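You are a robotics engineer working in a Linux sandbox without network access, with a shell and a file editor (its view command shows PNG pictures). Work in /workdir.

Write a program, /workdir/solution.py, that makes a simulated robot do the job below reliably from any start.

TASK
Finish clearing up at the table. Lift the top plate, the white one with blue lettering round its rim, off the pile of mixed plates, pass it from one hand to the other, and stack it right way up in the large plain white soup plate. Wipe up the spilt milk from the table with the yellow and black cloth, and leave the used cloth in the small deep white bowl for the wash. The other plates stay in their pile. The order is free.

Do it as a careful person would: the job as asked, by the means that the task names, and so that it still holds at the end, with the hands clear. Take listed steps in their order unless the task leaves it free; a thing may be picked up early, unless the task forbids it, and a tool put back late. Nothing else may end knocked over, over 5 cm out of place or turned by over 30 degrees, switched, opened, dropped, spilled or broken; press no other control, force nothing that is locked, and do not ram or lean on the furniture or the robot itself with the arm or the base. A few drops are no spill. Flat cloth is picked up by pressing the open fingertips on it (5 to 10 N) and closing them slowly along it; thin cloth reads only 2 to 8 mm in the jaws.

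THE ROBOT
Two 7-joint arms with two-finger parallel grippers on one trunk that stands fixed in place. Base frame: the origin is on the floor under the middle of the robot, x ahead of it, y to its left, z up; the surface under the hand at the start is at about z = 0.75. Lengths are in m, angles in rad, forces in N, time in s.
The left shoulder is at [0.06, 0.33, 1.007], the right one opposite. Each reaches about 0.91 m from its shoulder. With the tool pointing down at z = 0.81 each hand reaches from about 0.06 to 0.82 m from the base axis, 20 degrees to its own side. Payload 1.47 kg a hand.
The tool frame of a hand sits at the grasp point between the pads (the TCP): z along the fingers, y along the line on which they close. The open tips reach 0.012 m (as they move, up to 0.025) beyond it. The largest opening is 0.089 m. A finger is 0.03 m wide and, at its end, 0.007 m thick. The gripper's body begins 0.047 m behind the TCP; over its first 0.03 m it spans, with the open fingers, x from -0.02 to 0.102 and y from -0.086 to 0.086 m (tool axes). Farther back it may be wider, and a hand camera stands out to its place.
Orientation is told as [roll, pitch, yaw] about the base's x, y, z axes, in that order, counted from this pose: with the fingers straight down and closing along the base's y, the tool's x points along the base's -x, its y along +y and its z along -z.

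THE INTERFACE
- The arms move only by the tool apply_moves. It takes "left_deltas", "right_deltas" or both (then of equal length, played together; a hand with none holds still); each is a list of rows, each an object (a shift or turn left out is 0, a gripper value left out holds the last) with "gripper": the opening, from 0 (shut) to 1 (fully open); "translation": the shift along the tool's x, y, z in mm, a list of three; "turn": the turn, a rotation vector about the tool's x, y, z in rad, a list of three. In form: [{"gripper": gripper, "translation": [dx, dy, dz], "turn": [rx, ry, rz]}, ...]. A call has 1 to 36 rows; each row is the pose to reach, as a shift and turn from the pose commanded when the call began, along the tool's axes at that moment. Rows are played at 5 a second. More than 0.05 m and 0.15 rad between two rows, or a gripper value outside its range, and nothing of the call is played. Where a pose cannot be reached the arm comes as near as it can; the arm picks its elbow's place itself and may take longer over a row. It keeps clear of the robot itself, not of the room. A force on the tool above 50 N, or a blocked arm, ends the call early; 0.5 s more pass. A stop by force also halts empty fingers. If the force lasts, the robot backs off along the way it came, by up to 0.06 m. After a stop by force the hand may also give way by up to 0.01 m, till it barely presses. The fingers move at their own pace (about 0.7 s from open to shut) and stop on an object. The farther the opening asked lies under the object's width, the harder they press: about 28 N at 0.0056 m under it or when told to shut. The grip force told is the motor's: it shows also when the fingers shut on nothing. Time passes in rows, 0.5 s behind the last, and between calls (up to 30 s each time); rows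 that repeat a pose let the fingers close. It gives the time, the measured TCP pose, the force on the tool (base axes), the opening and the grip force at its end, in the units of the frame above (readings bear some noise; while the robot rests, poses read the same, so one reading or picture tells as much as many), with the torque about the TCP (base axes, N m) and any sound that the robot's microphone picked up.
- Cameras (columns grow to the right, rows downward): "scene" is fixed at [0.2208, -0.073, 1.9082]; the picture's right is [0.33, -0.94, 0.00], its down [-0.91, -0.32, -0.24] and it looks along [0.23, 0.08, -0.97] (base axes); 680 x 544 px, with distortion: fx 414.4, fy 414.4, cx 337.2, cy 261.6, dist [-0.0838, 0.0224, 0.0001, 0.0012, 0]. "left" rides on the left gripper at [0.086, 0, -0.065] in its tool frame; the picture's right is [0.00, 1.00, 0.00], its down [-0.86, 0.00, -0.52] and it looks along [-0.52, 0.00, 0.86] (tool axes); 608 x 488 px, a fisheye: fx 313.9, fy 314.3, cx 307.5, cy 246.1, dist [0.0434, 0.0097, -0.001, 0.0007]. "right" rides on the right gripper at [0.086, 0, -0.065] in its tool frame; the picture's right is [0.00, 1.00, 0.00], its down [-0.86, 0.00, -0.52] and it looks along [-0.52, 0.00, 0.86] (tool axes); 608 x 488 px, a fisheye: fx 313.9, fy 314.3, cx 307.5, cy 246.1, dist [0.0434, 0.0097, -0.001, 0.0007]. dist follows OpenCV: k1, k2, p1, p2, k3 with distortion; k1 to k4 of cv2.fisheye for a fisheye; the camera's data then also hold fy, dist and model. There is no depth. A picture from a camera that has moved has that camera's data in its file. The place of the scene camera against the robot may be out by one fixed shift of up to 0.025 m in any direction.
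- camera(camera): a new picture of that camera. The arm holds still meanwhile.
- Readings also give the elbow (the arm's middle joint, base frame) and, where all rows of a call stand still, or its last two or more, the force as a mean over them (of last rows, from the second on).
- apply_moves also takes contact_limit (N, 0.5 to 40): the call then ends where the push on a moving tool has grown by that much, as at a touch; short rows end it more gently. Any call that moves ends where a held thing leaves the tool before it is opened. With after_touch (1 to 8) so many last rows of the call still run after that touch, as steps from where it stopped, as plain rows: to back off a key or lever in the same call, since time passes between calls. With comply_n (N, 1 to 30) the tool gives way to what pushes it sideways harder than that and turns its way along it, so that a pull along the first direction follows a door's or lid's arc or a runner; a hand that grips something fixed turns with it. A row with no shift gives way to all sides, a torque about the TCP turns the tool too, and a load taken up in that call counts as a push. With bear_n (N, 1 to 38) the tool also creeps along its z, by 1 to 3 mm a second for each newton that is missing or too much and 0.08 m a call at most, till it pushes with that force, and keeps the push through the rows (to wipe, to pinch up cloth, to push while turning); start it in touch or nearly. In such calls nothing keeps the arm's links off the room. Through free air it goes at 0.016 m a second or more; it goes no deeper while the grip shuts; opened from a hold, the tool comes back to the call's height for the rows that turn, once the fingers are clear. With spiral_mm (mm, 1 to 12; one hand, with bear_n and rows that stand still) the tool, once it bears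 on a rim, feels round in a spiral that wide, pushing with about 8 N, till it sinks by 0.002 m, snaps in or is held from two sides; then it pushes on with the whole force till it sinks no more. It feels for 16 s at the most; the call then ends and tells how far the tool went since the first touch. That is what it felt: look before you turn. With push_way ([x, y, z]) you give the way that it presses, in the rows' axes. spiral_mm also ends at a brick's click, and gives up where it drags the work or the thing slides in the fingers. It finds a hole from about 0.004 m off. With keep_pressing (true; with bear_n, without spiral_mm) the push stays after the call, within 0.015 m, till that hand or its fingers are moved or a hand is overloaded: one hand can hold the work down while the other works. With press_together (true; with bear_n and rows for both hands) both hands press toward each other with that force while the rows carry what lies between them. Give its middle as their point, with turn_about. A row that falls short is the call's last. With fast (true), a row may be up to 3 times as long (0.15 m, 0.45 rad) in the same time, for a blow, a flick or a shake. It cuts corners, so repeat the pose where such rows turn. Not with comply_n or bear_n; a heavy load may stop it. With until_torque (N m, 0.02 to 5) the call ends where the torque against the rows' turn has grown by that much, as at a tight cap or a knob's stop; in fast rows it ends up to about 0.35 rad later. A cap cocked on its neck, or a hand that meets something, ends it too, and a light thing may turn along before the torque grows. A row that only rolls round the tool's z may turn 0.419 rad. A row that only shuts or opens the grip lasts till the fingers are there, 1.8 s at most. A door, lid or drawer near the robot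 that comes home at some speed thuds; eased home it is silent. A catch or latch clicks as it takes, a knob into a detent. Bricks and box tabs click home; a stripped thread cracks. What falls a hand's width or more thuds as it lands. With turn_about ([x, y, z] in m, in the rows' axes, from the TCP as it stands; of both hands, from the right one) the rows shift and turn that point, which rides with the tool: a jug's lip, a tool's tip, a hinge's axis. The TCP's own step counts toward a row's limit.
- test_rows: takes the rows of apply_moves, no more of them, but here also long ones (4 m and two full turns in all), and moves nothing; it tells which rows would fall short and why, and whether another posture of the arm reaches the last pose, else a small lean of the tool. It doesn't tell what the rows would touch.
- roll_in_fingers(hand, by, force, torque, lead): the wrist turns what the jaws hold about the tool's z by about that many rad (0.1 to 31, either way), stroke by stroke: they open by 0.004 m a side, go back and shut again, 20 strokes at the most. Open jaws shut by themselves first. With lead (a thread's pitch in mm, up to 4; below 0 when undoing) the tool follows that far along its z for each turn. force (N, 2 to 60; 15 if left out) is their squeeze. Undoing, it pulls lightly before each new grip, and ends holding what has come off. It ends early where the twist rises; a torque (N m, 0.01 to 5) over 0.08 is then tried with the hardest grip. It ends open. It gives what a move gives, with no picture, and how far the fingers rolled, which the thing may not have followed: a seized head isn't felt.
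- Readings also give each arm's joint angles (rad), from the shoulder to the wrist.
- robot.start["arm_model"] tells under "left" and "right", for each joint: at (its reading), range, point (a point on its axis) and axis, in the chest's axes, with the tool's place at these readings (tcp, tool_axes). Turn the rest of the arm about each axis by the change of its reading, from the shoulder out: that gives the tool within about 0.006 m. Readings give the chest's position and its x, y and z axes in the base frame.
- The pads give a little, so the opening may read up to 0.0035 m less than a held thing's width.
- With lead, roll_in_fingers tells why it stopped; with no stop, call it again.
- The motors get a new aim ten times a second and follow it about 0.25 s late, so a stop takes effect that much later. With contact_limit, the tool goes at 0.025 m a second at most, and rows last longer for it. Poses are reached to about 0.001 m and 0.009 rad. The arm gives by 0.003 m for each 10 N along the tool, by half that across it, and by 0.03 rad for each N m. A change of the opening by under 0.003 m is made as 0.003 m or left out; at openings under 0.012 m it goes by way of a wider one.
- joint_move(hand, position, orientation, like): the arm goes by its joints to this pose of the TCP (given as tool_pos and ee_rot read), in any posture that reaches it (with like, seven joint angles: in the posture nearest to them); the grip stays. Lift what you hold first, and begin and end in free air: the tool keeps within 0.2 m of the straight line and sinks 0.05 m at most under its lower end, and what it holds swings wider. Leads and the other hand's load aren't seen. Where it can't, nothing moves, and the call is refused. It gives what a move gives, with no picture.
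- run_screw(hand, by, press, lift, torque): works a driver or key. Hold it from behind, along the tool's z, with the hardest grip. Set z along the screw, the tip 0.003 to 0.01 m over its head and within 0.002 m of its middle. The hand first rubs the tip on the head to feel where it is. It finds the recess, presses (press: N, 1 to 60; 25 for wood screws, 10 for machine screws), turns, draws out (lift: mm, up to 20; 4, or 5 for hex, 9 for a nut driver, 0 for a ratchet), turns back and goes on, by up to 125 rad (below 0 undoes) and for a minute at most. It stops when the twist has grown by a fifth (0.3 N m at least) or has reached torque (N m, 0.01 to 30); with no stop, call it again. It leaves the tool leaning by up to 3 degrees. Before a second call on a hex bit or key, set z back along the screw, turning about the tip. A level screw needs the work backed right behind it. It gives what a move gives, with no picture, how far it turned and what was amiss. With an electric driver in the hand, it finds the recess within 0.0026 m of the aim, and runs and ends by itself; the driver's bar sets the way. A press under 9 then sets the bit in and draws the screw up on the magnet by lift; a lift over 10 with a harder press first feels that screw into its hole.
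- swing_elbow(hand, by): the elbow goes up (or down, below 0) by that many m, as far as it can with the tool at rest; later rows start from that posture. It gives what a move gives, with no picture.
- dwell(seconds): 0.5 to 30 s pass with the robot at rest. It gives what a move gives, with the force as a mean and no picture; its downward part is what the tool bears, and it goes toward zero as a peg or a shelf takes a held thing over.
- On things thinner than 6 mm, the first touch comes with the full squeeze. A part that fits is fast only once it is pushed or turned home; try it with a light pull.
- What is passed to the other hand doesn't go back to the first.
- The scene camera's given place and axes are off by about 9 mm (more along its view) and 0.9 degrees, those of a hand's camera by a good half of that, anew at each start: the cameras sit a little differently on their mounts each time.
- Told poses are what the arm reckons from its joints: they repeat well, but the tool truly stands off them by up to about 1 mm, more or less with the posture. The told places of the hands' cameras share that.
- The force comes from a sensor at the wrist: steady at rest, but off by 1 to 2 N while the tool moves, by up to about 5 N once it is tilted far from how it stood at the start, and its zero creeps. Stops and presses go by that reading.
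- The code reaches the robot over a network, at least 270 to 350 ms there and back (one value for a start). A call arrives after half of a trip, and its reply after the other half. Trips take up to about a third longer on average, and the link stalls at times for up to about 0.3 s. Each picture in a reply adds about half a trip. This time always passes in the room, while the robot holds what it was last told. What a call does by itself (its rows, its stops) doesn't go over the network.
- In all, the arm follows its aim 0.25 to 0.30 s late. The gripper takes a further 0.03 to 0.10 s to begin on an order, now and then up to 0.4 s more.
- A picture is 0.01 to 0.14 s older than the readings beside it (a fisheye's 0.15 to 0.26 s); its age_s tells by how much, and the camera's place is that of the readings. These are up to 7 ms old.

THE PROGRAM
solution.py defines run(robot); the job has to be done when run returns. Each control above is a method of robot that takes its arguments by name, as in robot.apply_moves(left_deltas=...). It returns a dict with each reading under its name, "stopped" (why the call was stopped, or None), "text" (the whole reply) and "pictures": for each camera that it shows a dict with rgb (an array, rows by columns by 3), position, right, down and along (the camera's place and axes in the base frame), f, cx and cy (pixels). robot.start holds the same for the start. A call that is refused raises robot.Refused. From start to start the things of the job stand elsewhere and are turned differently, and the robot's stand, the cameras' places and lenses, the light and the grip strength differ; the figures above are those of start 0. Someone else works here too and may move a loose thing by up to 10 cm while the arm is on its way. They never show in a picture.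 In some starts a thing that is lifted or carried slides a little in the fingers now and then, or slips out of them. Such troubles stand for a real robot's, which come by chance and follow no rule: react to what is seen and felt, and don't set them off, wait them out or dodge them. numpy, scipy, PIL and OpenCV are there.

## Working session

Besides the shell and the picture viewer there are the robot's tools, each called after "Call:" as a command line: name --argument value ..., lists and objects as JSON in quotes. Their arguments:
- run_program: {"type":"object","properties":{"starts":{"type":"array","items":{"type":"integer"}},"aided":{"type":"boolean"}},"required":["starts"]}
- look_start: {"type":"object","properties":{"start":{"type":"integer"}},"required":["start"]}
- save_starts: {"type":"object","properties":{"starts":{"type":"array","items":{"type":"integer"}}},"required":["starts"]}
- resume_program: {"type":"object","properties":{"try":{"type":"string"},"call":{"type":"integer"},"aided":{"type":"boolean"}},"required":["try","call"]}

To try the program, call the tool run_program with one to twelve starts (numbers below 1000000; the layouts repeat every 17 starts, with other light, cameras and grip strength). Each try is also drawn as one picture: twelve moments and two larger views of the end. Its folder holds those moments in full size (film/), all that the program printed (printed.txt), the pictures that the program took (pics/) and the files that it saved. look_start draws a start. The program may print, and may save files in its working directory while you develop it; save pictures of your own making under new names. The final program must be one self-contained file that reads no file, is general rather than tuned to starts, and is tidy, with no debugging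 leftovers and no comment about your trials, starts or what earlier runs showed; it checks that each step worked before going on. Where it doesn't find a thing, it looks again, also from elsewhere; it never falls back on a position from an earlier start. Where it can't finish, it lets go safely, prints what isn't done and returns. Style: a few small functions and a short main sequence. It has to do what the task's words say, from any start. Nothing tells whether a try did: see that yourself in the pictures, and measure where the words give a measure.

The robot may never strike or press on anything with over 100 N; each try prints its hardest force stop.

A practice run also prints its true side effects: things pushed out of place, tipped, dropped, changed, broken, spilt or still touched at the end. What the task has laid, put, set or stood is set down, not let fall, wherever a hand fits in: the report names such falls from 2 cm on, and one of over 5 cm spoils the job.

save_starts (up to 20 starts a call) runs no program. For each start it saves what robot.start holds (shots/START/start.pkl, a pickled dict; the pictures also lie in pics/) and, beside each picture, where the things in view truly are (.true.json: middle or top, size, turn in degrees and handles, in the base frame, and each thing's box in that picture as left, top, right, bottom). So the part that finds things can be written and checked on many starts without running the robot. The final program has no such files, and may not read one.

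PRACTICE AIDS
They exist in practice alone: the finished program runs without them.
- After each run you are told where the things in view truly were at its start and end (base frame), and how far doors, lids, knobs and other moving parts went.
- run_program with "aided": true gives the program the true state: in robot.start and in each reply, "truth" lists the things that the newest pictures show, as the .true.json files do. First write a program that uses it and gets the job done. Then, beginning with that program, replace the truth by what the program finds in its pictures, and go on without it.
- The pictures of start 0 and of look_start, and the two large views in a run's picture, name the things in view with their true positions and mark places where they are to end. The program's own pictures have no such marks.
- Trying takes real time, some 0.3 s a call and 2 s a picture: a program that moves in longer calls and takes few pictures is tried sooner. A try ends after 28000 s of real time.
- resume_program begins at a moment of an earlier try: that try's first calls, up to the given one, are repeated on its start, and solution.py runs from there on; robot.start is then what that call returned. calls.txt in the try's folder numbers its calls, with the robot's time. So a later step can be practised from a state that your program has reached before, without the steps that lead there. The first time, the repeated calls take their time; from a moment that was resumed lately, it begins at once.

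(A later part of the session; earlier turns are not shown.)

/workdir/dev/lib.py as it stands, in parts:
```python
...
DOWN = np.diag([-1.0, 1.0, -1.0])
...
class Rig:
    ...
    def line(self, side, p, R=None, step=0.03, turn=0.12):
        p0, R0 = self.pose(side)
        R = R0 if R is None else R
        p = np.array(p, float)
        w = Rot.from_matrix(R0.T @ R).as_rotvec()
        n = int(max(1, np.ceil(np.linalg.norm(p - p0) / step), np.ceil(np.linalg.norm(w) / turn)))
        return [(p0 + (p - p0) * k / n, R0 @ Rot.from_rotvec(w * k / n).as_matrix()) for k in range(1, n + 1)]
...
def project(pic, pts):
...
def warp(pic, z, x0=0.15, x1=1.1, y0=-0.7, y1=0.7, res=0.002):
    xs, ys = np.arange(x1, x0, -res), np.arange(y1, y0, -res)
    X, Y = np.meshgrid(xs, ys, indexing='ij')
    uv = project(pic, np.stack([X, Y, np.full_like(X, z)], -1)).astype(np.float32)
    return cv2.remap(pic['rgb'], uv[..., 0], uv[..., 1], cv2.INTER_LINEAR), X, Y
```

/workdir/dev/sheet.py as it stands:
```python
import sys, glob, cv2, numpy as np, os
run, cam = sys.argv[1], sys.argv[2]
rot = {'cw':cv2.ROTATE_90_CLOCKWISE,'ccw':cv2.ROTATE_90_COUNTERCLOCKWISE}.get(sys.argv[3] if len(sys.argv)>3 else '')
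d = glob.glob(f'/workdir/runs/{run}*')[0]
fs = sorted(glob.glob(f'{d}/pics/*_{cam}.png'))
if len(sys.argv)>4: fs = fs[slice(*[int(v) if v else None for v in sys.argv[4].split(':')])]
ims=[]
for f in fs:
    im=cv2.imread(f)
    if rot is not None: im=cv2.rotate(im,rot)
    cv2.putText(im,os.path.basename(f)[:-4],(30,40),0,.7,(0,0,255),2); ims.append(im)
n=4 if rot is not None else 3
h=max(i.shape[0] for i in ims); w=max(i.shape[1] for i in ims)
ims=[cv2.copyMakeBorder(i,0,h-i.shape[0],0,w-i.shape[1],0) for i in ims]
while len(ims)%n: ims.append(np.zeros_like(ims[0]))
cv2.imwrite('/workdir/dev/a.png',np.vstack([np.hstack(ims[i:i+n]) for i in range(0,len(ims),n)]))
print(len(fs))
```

```bash
cd /workdir; grep -E "^t=|^   " runs/005_start0/printed.txt | cut -c1-330; python3 dev/sheet.py 005 left - 1:; cp dev/a.png dev/b.png;  python3 dev/sheet.py 005 right - 1:
```

```text
t=4.2 right p=[0.4999, -0.087, 0.9999] rot=[0.003, 0.001, 3.138] F=[0.3, -0.2, -0.3] T=[0.04, 0.03, -0.01] w=0.0887 gf=0.0 q=[0.538, 0.091, -0.031, 1.84, -0.002, 1.213, 0.51] stop=None pics=[]
t=7.3 left p=[0.4201, 0.4198, 0.9199] rot=[0.003, -0.598, -1.403] F=[-0.1, 0.2, 0.2] T=[0.0, 0.0, 0.02] w=0.0887 gf=0.0 q=[-0.29, -0.117, -0.26, 2.36, 0.567, 1.197, 0.901] stop=None pics=[]
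t=10.3 right p=[0.666, -0.0862, 0.901] rot=[-0.004, -0.001, 3.142] F=[0.1, 0.1, -0.1] T=[-0.02, 0.0, 0.0] w=0.0887 gf=0.1 q=[0.391, 0.702, -0.014, 1.232, 0.014, 1.208, 0.375] stop=None pics=[]
t=12.3 right p=[0.6637, -0.0868, 0.8192] rot=[-0.004, -0.001, 3.142] F=[-0.2, 0.1, -0.3] T=[-0.01, -0.03, -0.01] w=0.0887 gf=0.1 q=[0.389, 0.777, -0.012, 1.346, 0.014, 1.021, 0.375] stop=None pics=[]
t=16.0 right p=[0.6662, -0.0868, 0.7749] rot=[0.003, 0.003, 3.142] F=[0.8, 0.0, 2.1] T=[0.0, 0.0, 0.01] w=0.0887 gf=0.3 q=[0.393, 0.848, -0.014, 1.354, 0.007, 0.937, 0.379] stop=stopped in row 15 (right hand): the force on the tool changed by as much as was asked; the commanded pose now lies on the row's line, as far along as th
     {'centre': [0.665, -0.087, 0.764], 'corners': [[0.751, -0.089, 0.764], [0.629, -0.02, 0.757], [0.557, -0.053, 0.754], [0.656, -0.16, 0.763]], 'top_z': 0.802, 'own_corners': [[0.557, -0.053, 0.754], [0.665, -0.09, 0.753], [0.713, -0.128, 0.753], [0.664, -0.091, 0.79]], 'lies_open': 0.32}
t=21.7 right p=[0.667, -0.0892, 0.7839] rot=[0.009, 0.004, 3.138] F=[1.1, -2.1, 5.7] T=[-0.08, 0.0, 0.02] w=0.0177 gf=27.9 q=[0.393, 0.834, -0.017, 1.351, 0.005, 0.956, 0.38] stop=None pics=[]
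     {'centre': [0.667, -0.086, 0.767], 'corners': [[0.752, -0.078, 0.758], [0.562, -0.055, 0.775], [0.585, -0.09, 0.762], [0.721, -0.128, 0.761]], 'top_z': 0.807, 'own_corners': [[0.562, -0.055, 0.775], [0.663, -0.088, 0.763], [0.719, -0.124, 0.753], [0.667, -0.092, 0.807]], 'lies_open': 0.22}
t=25.6 right p=[0.6633, -0.0862, 0.9655] rot=[-0.002, -0.006, 3.14] F=[-0.1, -0.1, -0.5] T=[-0.02, -0.01, 0.0] w=0.017 gf=26.0 q=[0.387, 0.679, -0.009, 1.086, 0.009, 1.382, 0.38] stop=None pics=[]
     {'centre': [0.666, -0.082, 0.938], 'corners': [[0.75, -0.087, 0.948], [0.629, -0.012, 0.87], [0.592, -0.069, 0.922], [0.709, -0.125, 0.922]], 'top_z': 0.988, 'own_corners': [[0.629, -0.012, 0.87], [0.659, -0.085, 0.945], [0.715, -0.118, 0.925], [0.664, -0.089, 0.988]], 'lies_open': 0.17}
t=30.8 right p=[0.4742, 0.077, 0.9687] rot=[-0.002, -0.002, -3.133] F=[0.2, 0.0, -0.6] T=[-0.02, 0.03, -0.01] w=0.017 gf=25.5 q=[0.696, 0.377, 0.098, 1.546, -0.035, 1.22, 0.791] stop=None pics=[]
     {'centre': [0.477, 0.081, 0.941], 'corners': [[0.56, 0.08, 0.959], [0.439, 0.151, 0.873], [0.403, 0.094, 0.925], [0.52, 0.036, 0.926]], 'top_z': 0.992, 'own_corners': [[0.439, 0.151, 0.873], [0.47, 0.078, 0.948], [0.526, 0.042, 0.927], [0.474, 0.074, 0.992]], 'lies_open': 0.17}
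t=34.9 right p=[0.4758, 0.0779, 0.8304] rot=[-0.002, 0.004, 3.142] F=[0.0, -0.2, -0.2] T=[0.01, -0.01, -0.01] w=0.017 gf=26.0 q=[0.7, 0.525, 0.089, 1.737, -0.059, 0.88, 0.815] stop=None pics=[]
t=38.3 right p=[0.4763, 0.0781, 0.791] rot=[-0.003, 0.005, 3.142] F=[0.5, 0.3, 2.3] T=[0.02, -0.05, 0.0] w=0.017 gf=25.9 q=[0.702, 0.592, 0.084, 1.754, -0.068, 0.794, 0.82] stop=stopped in row 13 (right hand): the force on the tool changed by as much as was asked; the commanded pose now lies on the row's line, as far along as th
     {'centre': [0.478, 0.081, 0.77], 'corners': [[0.563, 0.077, 0.777], [0.439, 0.157, 0.753], [0.398, 0.1, 0.759], [0.493, 0.02, 0.777]], 'top_z': 0.814, 'own_corners': [[0.439, 0.157, 0.753], [0.472, 0.079, 0.77], [0.493, 0.02, 0.777], [0.476, 0.075, 0.814]], 'lies_open': 0.2}
t=46.5 right p=[0.521, 0.0855, 0.7843] rot=[0.009, -0.002, 3.136] F=[-0.6, -3.6, 5.5] T=[-0.15, -0.02, 0.02] w=0.017 gf=26.2 q=[0.684, 0.728, 0.065, 1.539, -0.063, 0.885, 0.778] stop=None pics=[]
     {'centre': [0.52, 0.086, 0.767], 'corners': [[0.61, 0.091, 0.805], [0.427, 0.148, 0.753], [0.424, 0.097, 0.762], [0.575, 0.035, 0.761]], 'top_z': 0.808, 'own_corners': [[0.427, 0.148, 0.753], [0.517, 0.087, 0.763], [0.575, 0.035, 0.761], [0.521, 0.084, 0.807]], 'lies_open': 0.22}
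t=51.3 right p=[0.5192, 0.0871, 0.9965] rot=[-0.005, -0.005, 3.14] F=[0.2, 0.0, -1.2] T=[-0.02, 0.03, 0.0] w=0.017 gf=25.7 q=[0.675, 0.531, 0.086, 1.234, -0.037, 1.379, 0.759] stop=None pics=[]
     {'centre': [0.523, 0.09, 0.969], 'corners': [[0.609, 0.102, 1.007], [0.463, 0.136, 0.955], [0.453, 0.094, 0.955], [0.569, 0.038, 0.961]], 'top_z': 1.02, 'own_corners': [[0.503, 0.136, 0.887], [0.515, 0.089, 0.976], [0.569, 0.038, 0.961], [0.52, 0.088, 1.02]], 'lies_open': 0.17}
t=57.0 right p=[0.3324, -0.3027, 1.0003] rot=[0.0, 0.005, 3.14] F=[0.2, 0.3, -0.2] T=[-0.02, 0.04, 0.01] w=0.017 gf=26.0 q=[0.363, -0.74, -0.204, 2.555, -0.143, 1.312, 0.248] stop=None pics=[]
     {'centre': [0.336, -0.3, 0.973], 'corners': [[0.422, -0.285, 1.01], [0.277, -0.253, 0.96], [0.267, -0.296, 0.959], [0.382, -0.352, 0.965]], 'top_z': 1.024, 'own_corners': [[0.32, -0.252, 0.892], [0.329, -0.302, 0.98], [0.382, -0.352, 0.965], [0.334, -0.301, 1.024]], 'lies_open': 0.17}
t=63.8 right p=[0.3309, -0.3024, 0.82] rot=[0.0, 0.001, -3.135] F=[0.2, 0.0, 0.0] T=[0.0, 0.03, -0.01] w=0.017 gf=25.9 q=[0.339, -0.424, -0.278, 2.916, -0.19, 0.641, 0.23] stop=None pics=[]
     {'centre': [0.334, -0.301, 0.801], 'corners': [[0.405, -0.288, 0.853], [0.283, -0.253, 0.821], [0.271, -0.31, 0.81], [0.365, -0.354, 0.801]], 'top_z': 0.861, 'own_corners': [[0.345, -0.282, 0.761], [0.327, -0.301, 0.799], [0.365, -0.354, 0.801], [0.331, -0.304, 0.843]], 'lies_open': 0.17}
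t=66.3 right p=[0.331, -0.3023, 0.8198] rot=[0.0, 0.001, -3.135] F=[0.1, 0.2, 0.0] T=[-0.03, 0.02, 0.0] w=0.0533 gf=0.1 q=[0.339, -0.424, -0.278, 2.916, -0.19, 0.641, 0.23] stop=None pics=[]
t=69.8 right p=[0.3312, -0.3014, 0.9999] rot=[0.002, 0.0, 3.141] F=[0.0, 0.0, -0.3] T=[0.0, 0.0, -0.01] w=0.0533 gf=0.1 q=[0.354, -0.737, -0.192, 2.555, -0.136, 1.316, 0.246] stop=None pics=[]
     {'centre': [0.334, -0.298, 0.795], 'corners': [[0.401, -0.316, 0.831], [0.382, -0.259, 0.818], [0.259, -0.277, 0.83], [0.302, -0.347, 0.799]], 'top_z': 0.857, 'own_corners': [[0.345, -0.281, 0.76], [0.329, -0.298, 0.791], [0.363, -0.354, 0.798], [0.33, -0.257, 0.822]], 'lies_open': 0.2}
8
10
```

View /workdir/dev/a.png

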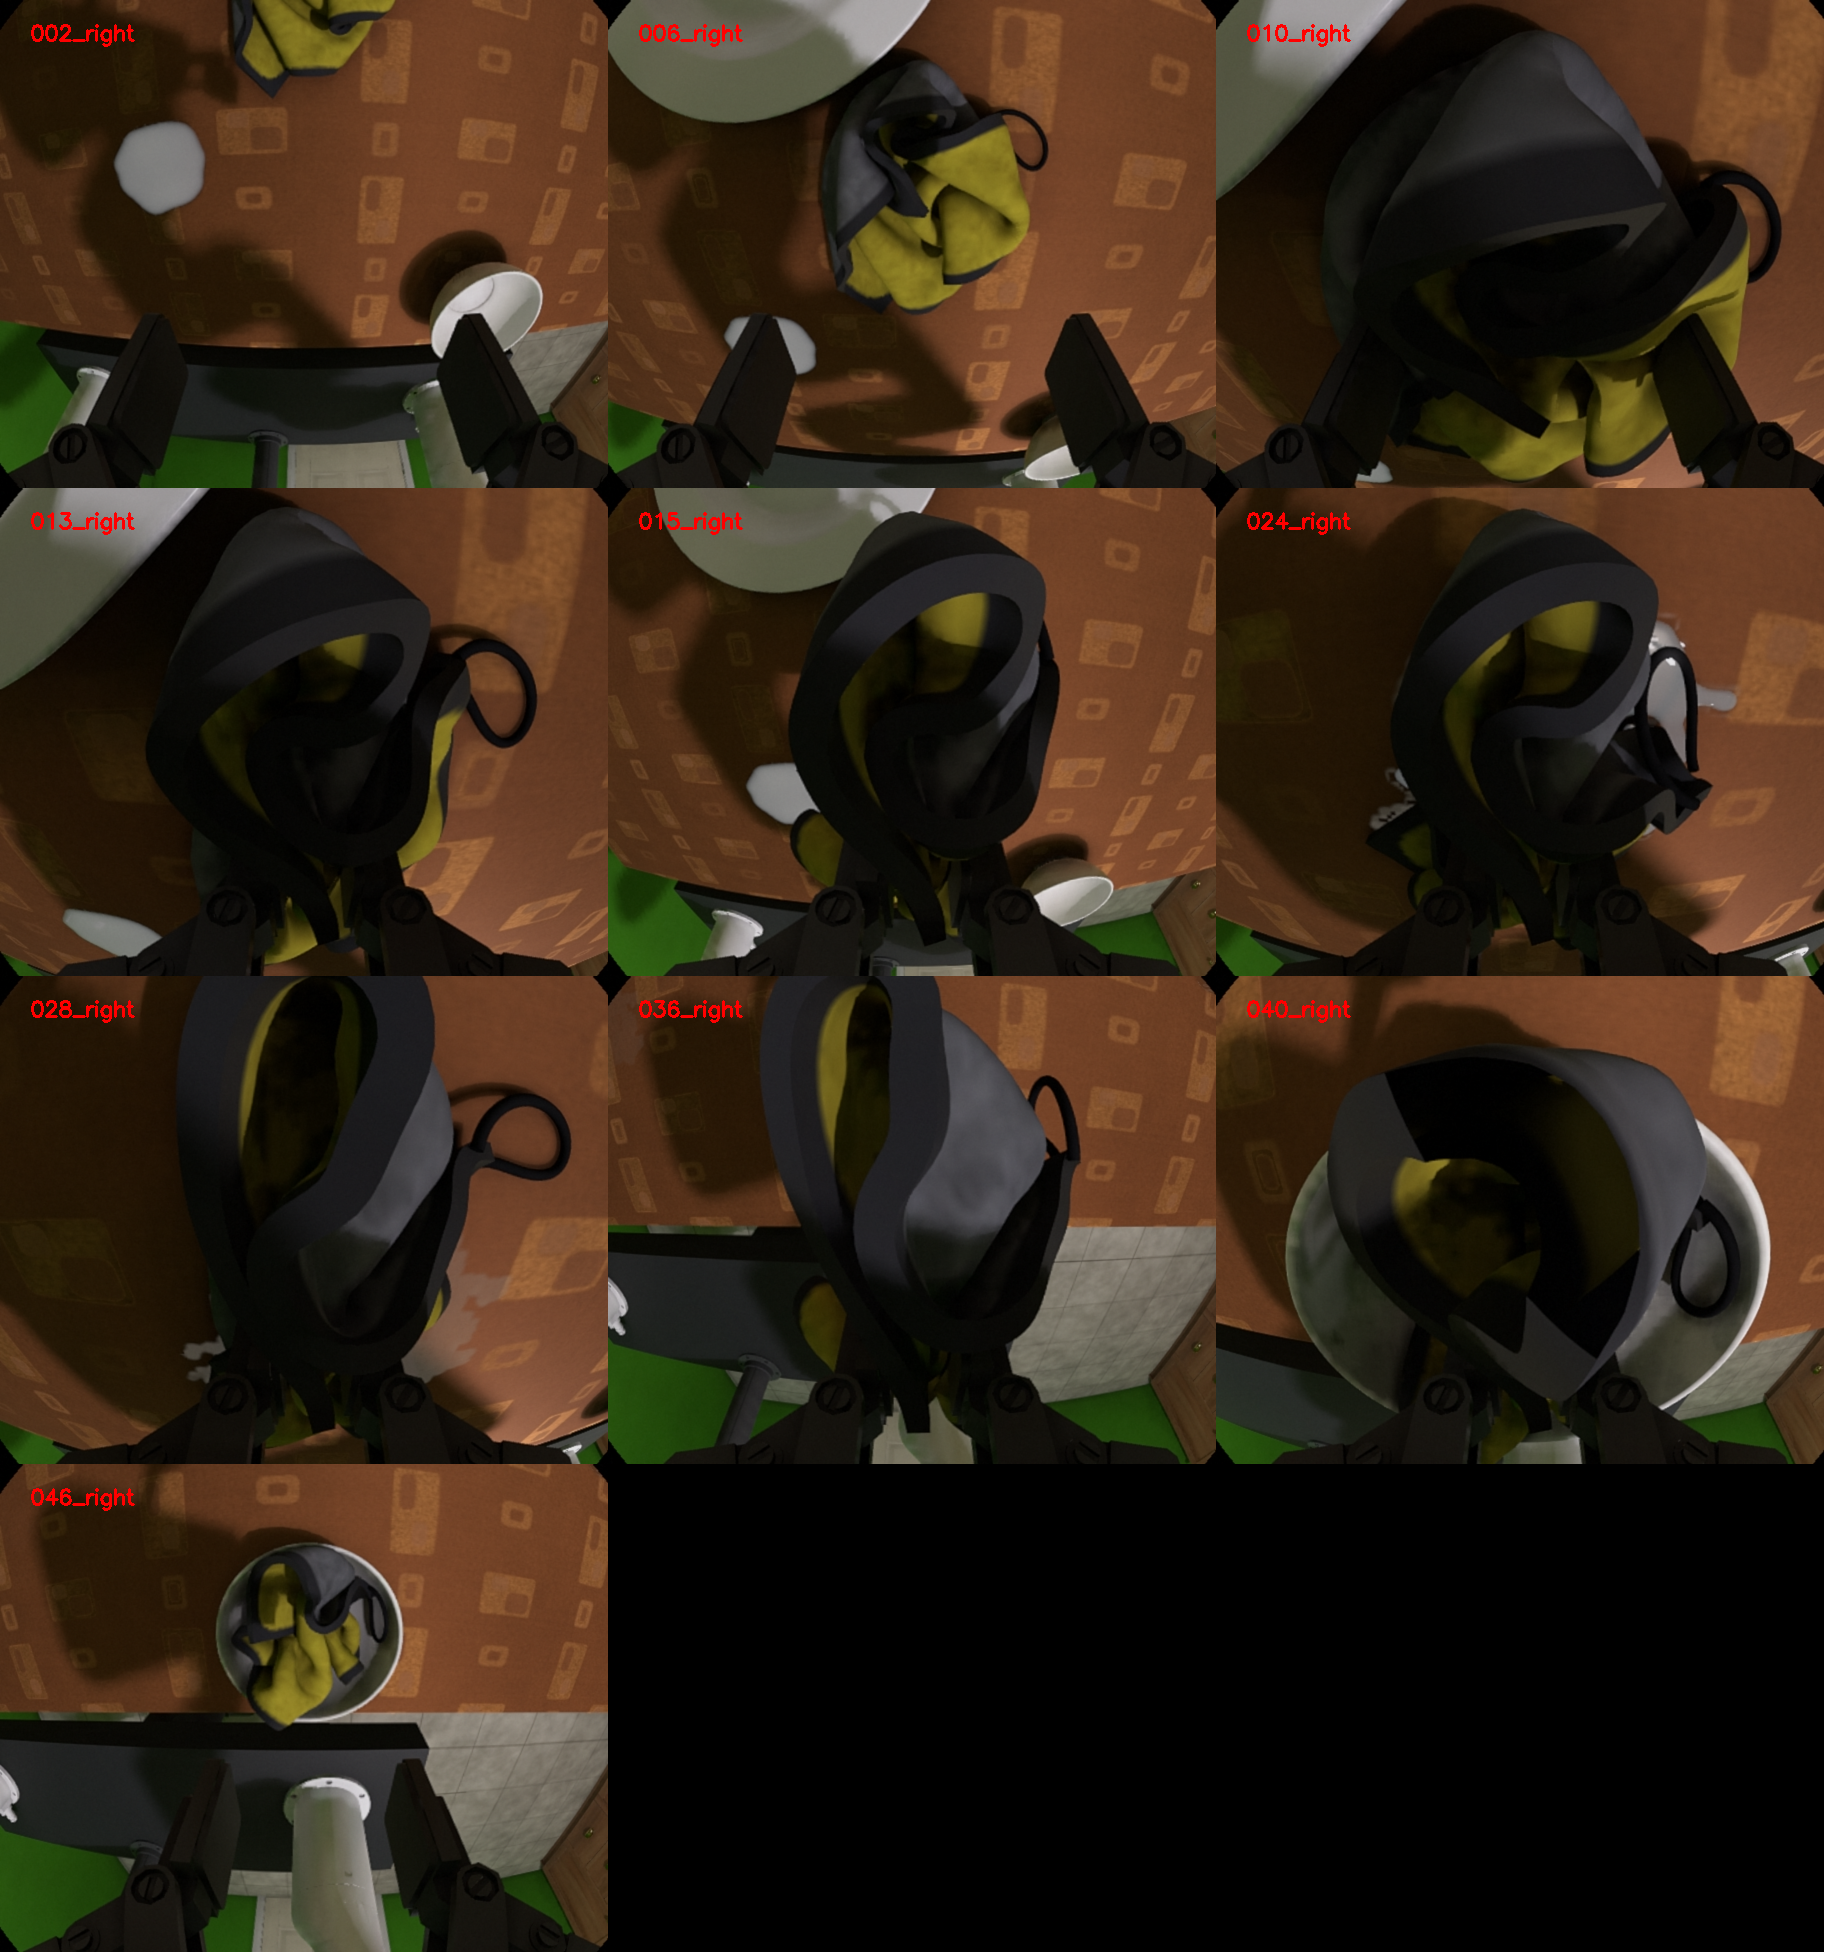

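View /workdir/dev/b.png

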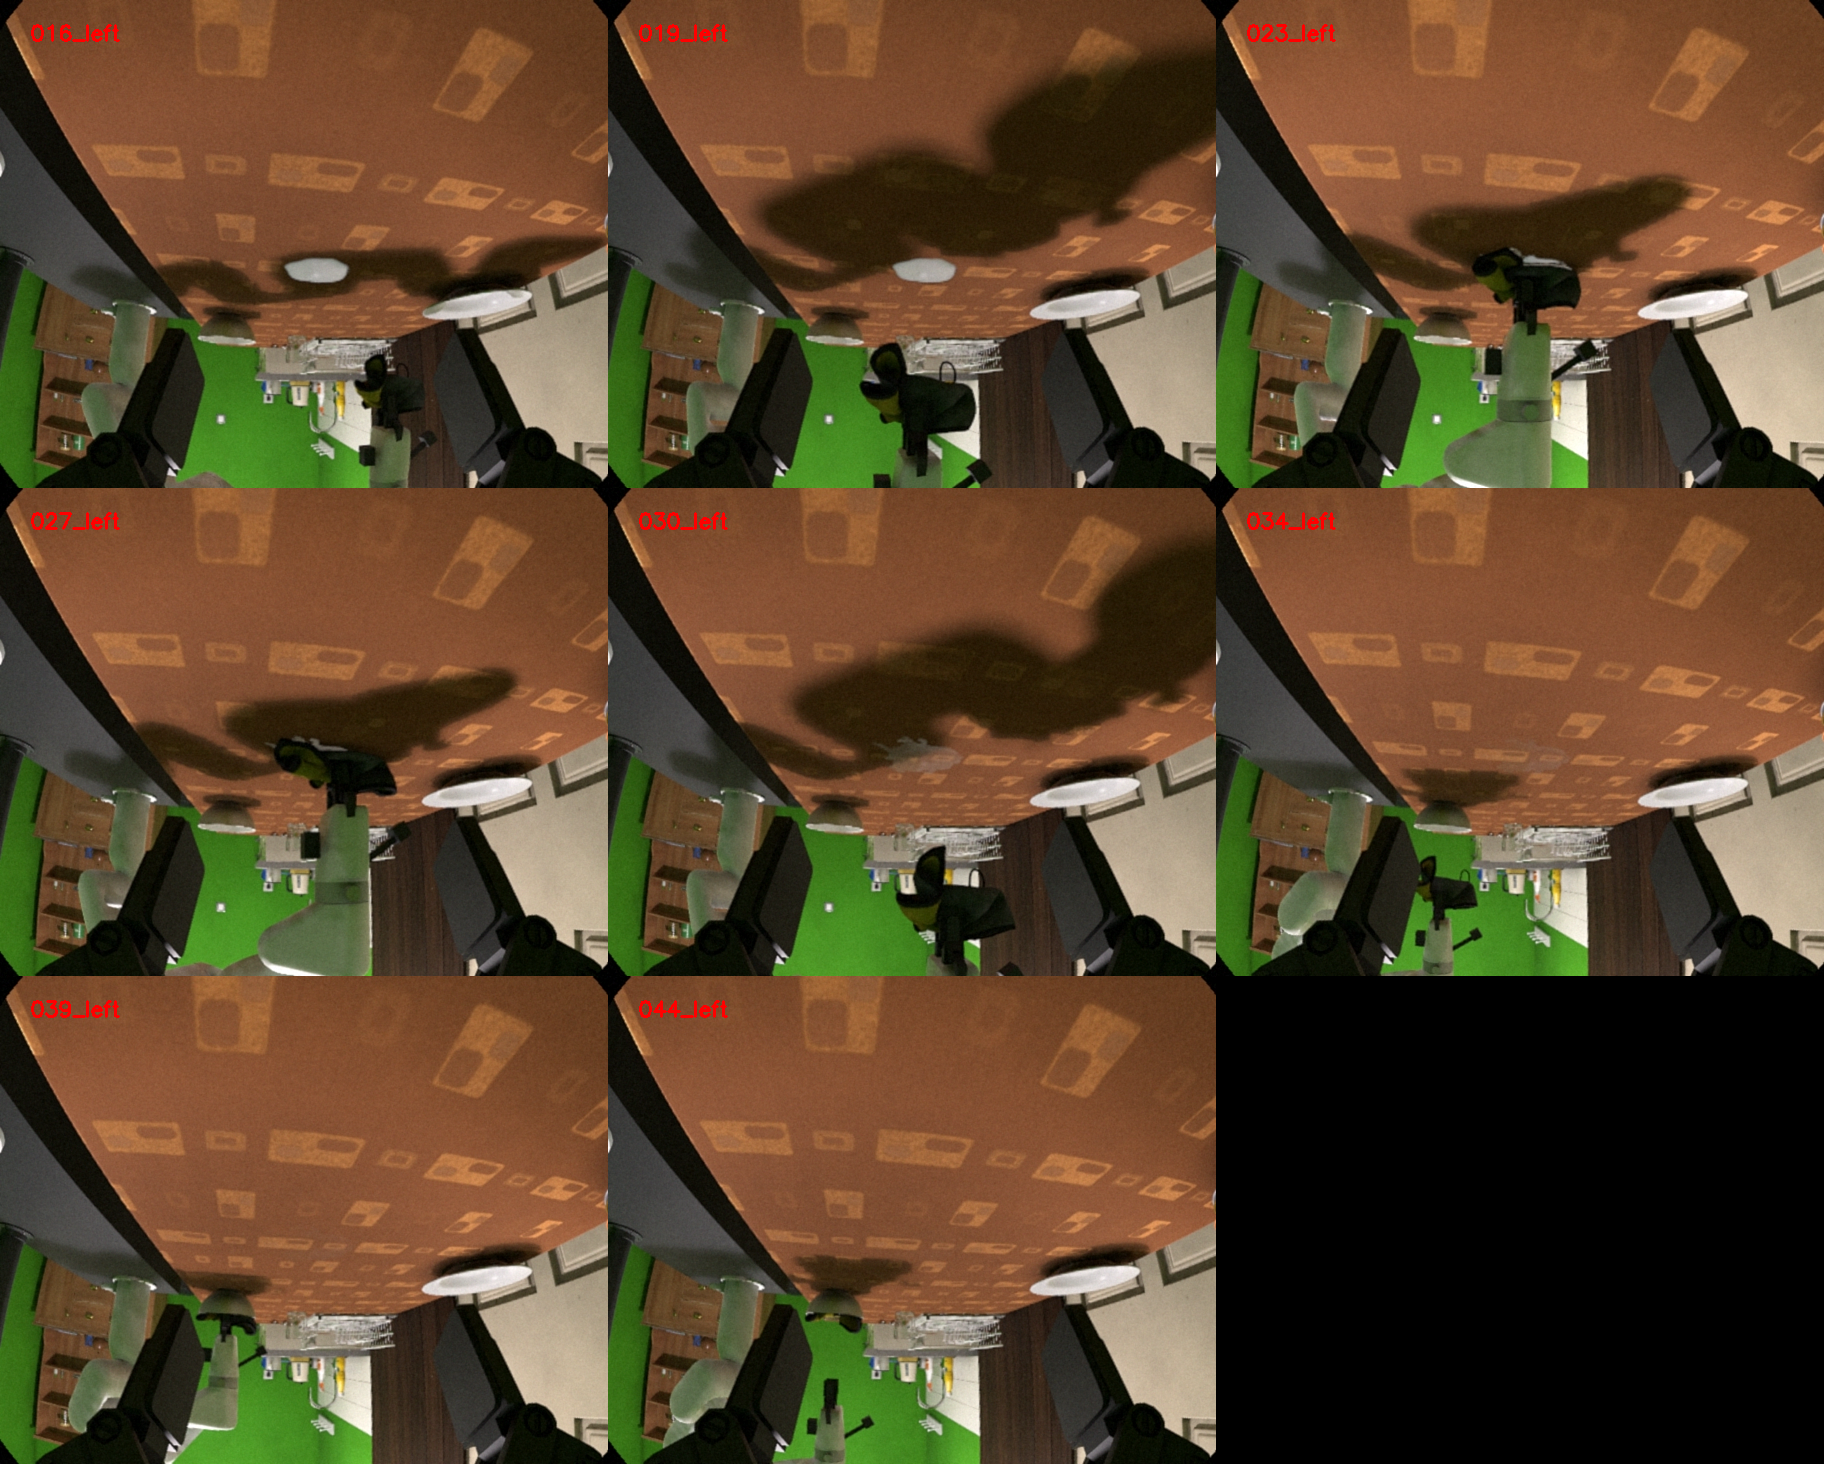

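```bash
cd /workdir; python3 - <<'EOF'
import sys,glob; sys.path.insert(0,'dev')
from lib import *
fs=sorted(glob.glob('runs/005_start0/*.pkl')); print(fs)
ims=[]
for f in [fs[0]]+[f for f in fs if 'left' in f][4:]+[f for f in fs if 'scene' in f]:
    pic=pickle.load(open(f,'rb'))['pic']
    im,_,_=warp(pic,0.75,.35,.6,-.05,.2,res=.0005); ims.append(im[:500,:500,::-1])
ims.append(0*ims[0])
cv2.imwrite('dev/a.png',np.vstack([np.hstack(ims[:4]),np.hstack(ims[4:8])]))
EOF
```

```text
['runs/005_start0/s_01_right.pkl', 'runs/005_start0/s_02_right.pkl', 'runs/005_start0/s_03_right.pkl', 'runs/005_start0/s_04_right.pkl', 'runs/005_start0/s_05_right.pkl', 'runs/005_start0/s_06_left.pkl', 'runs/005_start0/s_07_left.pkl', 'runs/005_start0/s_08_left.pkl', 'runs/005_start0/s_09_right.pkl', 'runs/005_start0/s_10_left.pkl', 'runs/005_start0/s_11_right.pkl', 'runs/005_start0/s_12_left.pkl', 'runs/005_start0/s_13_left.pkl', 'runs/005_start0/s_14_scene.pkl', 'runs/005_start0/s_15_right.pkl', 'runs/005_start0/s_16_left.pkl', 'runs/005_start0/s_17_right.pkl', 'runs/005_start0/s_18_left.pkl', 'runs/005_start0/s_19_scene.pkl', 'runs/005_start0/s_20_right.pkl']
```

View /workdir/dev/a.png

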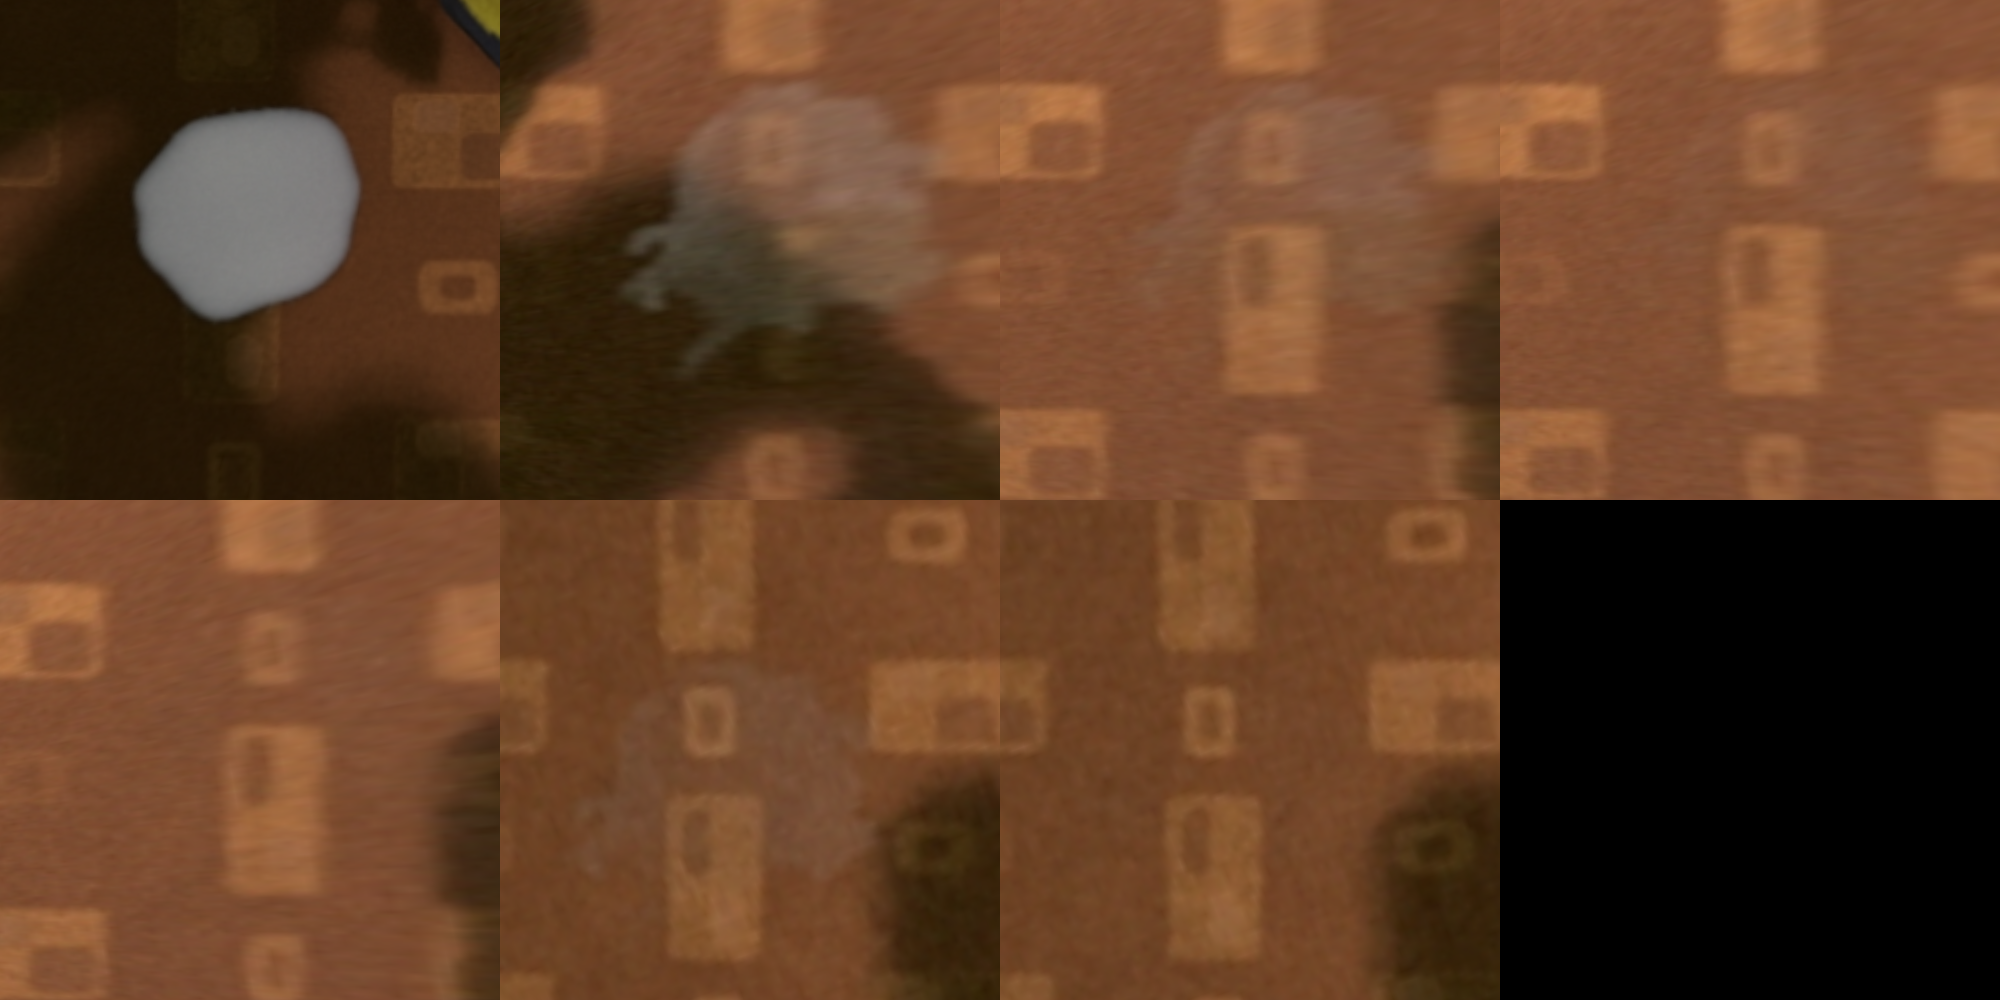

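View /workdir/runs/005_start0/film.png

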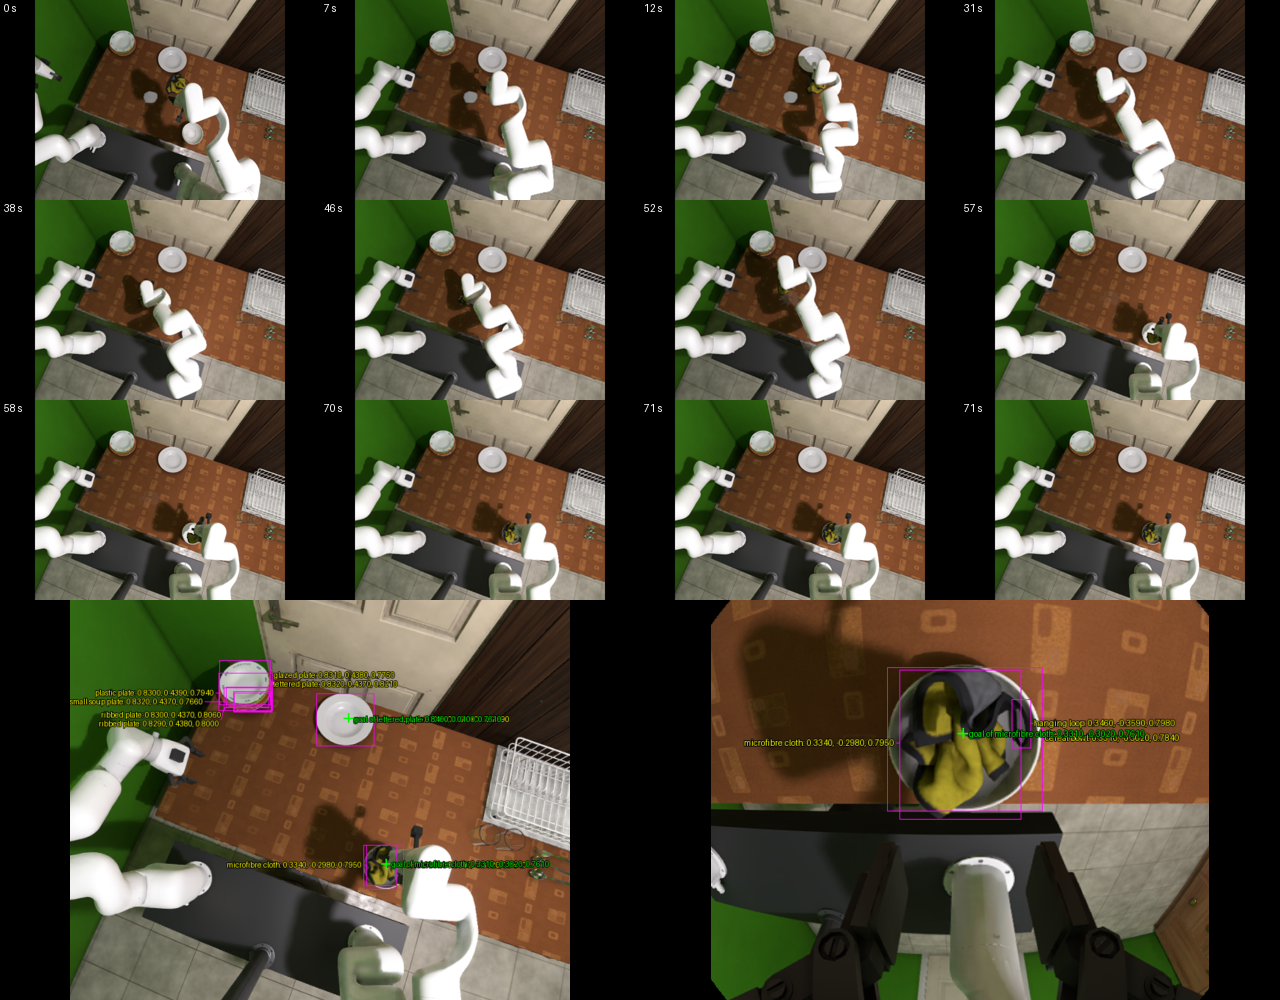

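```bash
cd /workdir; python3 - <<'EOF'
import sys,glob; sys.path.insert(0,'dev')
from lib import *
ims=[]
for s in range(6):
    d=pickle.load(open(f'shots/{s}/start.pkl','rb'))
    for c in ['left','right']:
        pic=d['pictures'][c]
        p=np.array(d[c+'_tool_pos']); R=Rot.from_euler('xyz',d[c+'_ee_rot']).as_matrix()@DOWN
        print(s,c,R.T@(pic['position']-p),R.T@pic['along'],R.T@pic['right'],pic['f'],pic['fy'],pic['cx'],pic['cy'],pic['dist'],pic['rgb'].shape)
        im=(255*(pic['rgb'][:,:,::-1]/255.)**.5).astype(np.uint8).copy()
        for sy in (-1,1):
            B=np.array([[x,sy*(0.04435+y),z] for x in (-.015,.015) for y in (0,.007) for z in (.012,-.025)])
            uv=project(pic,p+B@R.T)
            for i in range(8):
                for j in range(i):
                    if bin(i^j).count('1')==1: cv2.line(im,tuple((uv[i]*16).astype(int)),tuple((uv[j]*16).astype(int)),(0,0,255),1,cv2.LINE_AA,4)
        ims.append(im[280:])
cv2.imwrite('dev/a.png',np.vstack([np.hstack(ims[i:i+3]) for i in range(0,12,3)]))
pic=pickle.load(open('runs/005_start0/s_02_right.pkl','rb'))['pic']
im=(255*(pic['rgb'][:,:,::-1]/255.)**.45).astype(np.uint8)
cv2.imwrite('dev/b.png',cv2.resize(im[290:],None,fx=3,fy=3,interpolation=cv2.INTER_CUBIC))
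EOF
```

```text
0 left [ 0.0862 -0.0005 -0.0643] [-0.5163 -0.0018  0.8564] [-0.001   1.      0.0016] 313.9 314.3 307.5 246.1 [ 0.0434  0.0097 -0.001   0.0007] (488, 608, 3)
0 right [ 0.0873 -0.0002 -0.0657] [-0.5164 -0.0011  0.8563] [-0.0001  1.      0.0012] 313.9 314.3 307.5 246.1 [ 0.0434  0.0097 -0.001   0.0007] (488, 608, 3)
1 left [ 0.0861 -0.0002 -0.0646] [-0.5162 -0.002   0.8565] [-0.0003  1.      0.0021] 313.9 314.3 307.5 246.1 [ 0.0434  0.0097 -0.001   0.0007] (488, 608, 3)
1 right [ 0.0872 -0.0002 -0.0658] [-0.5165 -0.0012  0.8562] [-0.0007  1.      0.0009] 313.9 314.3 307.5 246.1 [ 0.0434  0.0097 -0.001   0.0007] (488, 608, 3)
2 left [ 0.0856  0.     -0.0645] [-0.5154  0.0008  0.857 ] [-0.0007  1.     -0.0012] 313.9 314.3 307.5 246.1 [ 0.0434  0.0097 -0.001   0.0007] (488, 608, 3)
2 right [ 0.0872 -0.0005 -0.0659] [-0.5163  0.001   0.8565] [-0.0011  1.     -0.0019] 313.9 314.3 307.5 246.1 [ 0.0434  0.0097 -0.001   0.0007] (488, 608, 3)
3 left [ 0.0869 -0.0005 -0.0645] [-0.5159 -0.0006  0.8567] [-0.0009  1.      0.0001] 313.9 314.3 307.5 246.1 [ 0.0434  0.0097 -0.001   0.0007] (488, 608, 3)
3 right [ 0.0863  0.001  -0.0656] [-0.5172 -0.0008  0.856 ] [-0.001   1.      0.0003] 313.9 314.3 307.5 246.1 [ 0.0434  0.0097 -0.001   0.0007] (488, 608, 3)
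4 left [ 0.0834  0.0006 -0.0595] [-0.5171 -0.0007  0.856 ] [-0.0001  1.      0.0009] 313.9 314.3 307.5 246.1 [ 0.0434  0.0097 -0.001   0.0007] (488, 608, 3)
4 right [ 0.0856 -0.0002 -0.0657] [-0.5164 -0.0004  0.8563] [-0.0002  1.      0.0004] 313.9 314.3 307.5 246.1 [ 0.0434  0.0097 -0.001   0.0007] (488, 608, 3)
5 left [ 0.086   0.0003 -0.0627] [-0.5169 -0.0006  0.8561] [-0.001   1.      0.0001] 313.9 314.3 307.5 246.1 [ 0.0434  0.0097 -0.001   0.0007] (488, 608, 3)
5 right [ 0.0855  0.0002 -0.066 ] [-0.5176 -0.0006  0.8556] [0.0007 1.     0.0011] 313.9 314.3 307.5 246.1 [ 0.0434  0.0097 -0.001   0.0007] (488, 608, 3)
```

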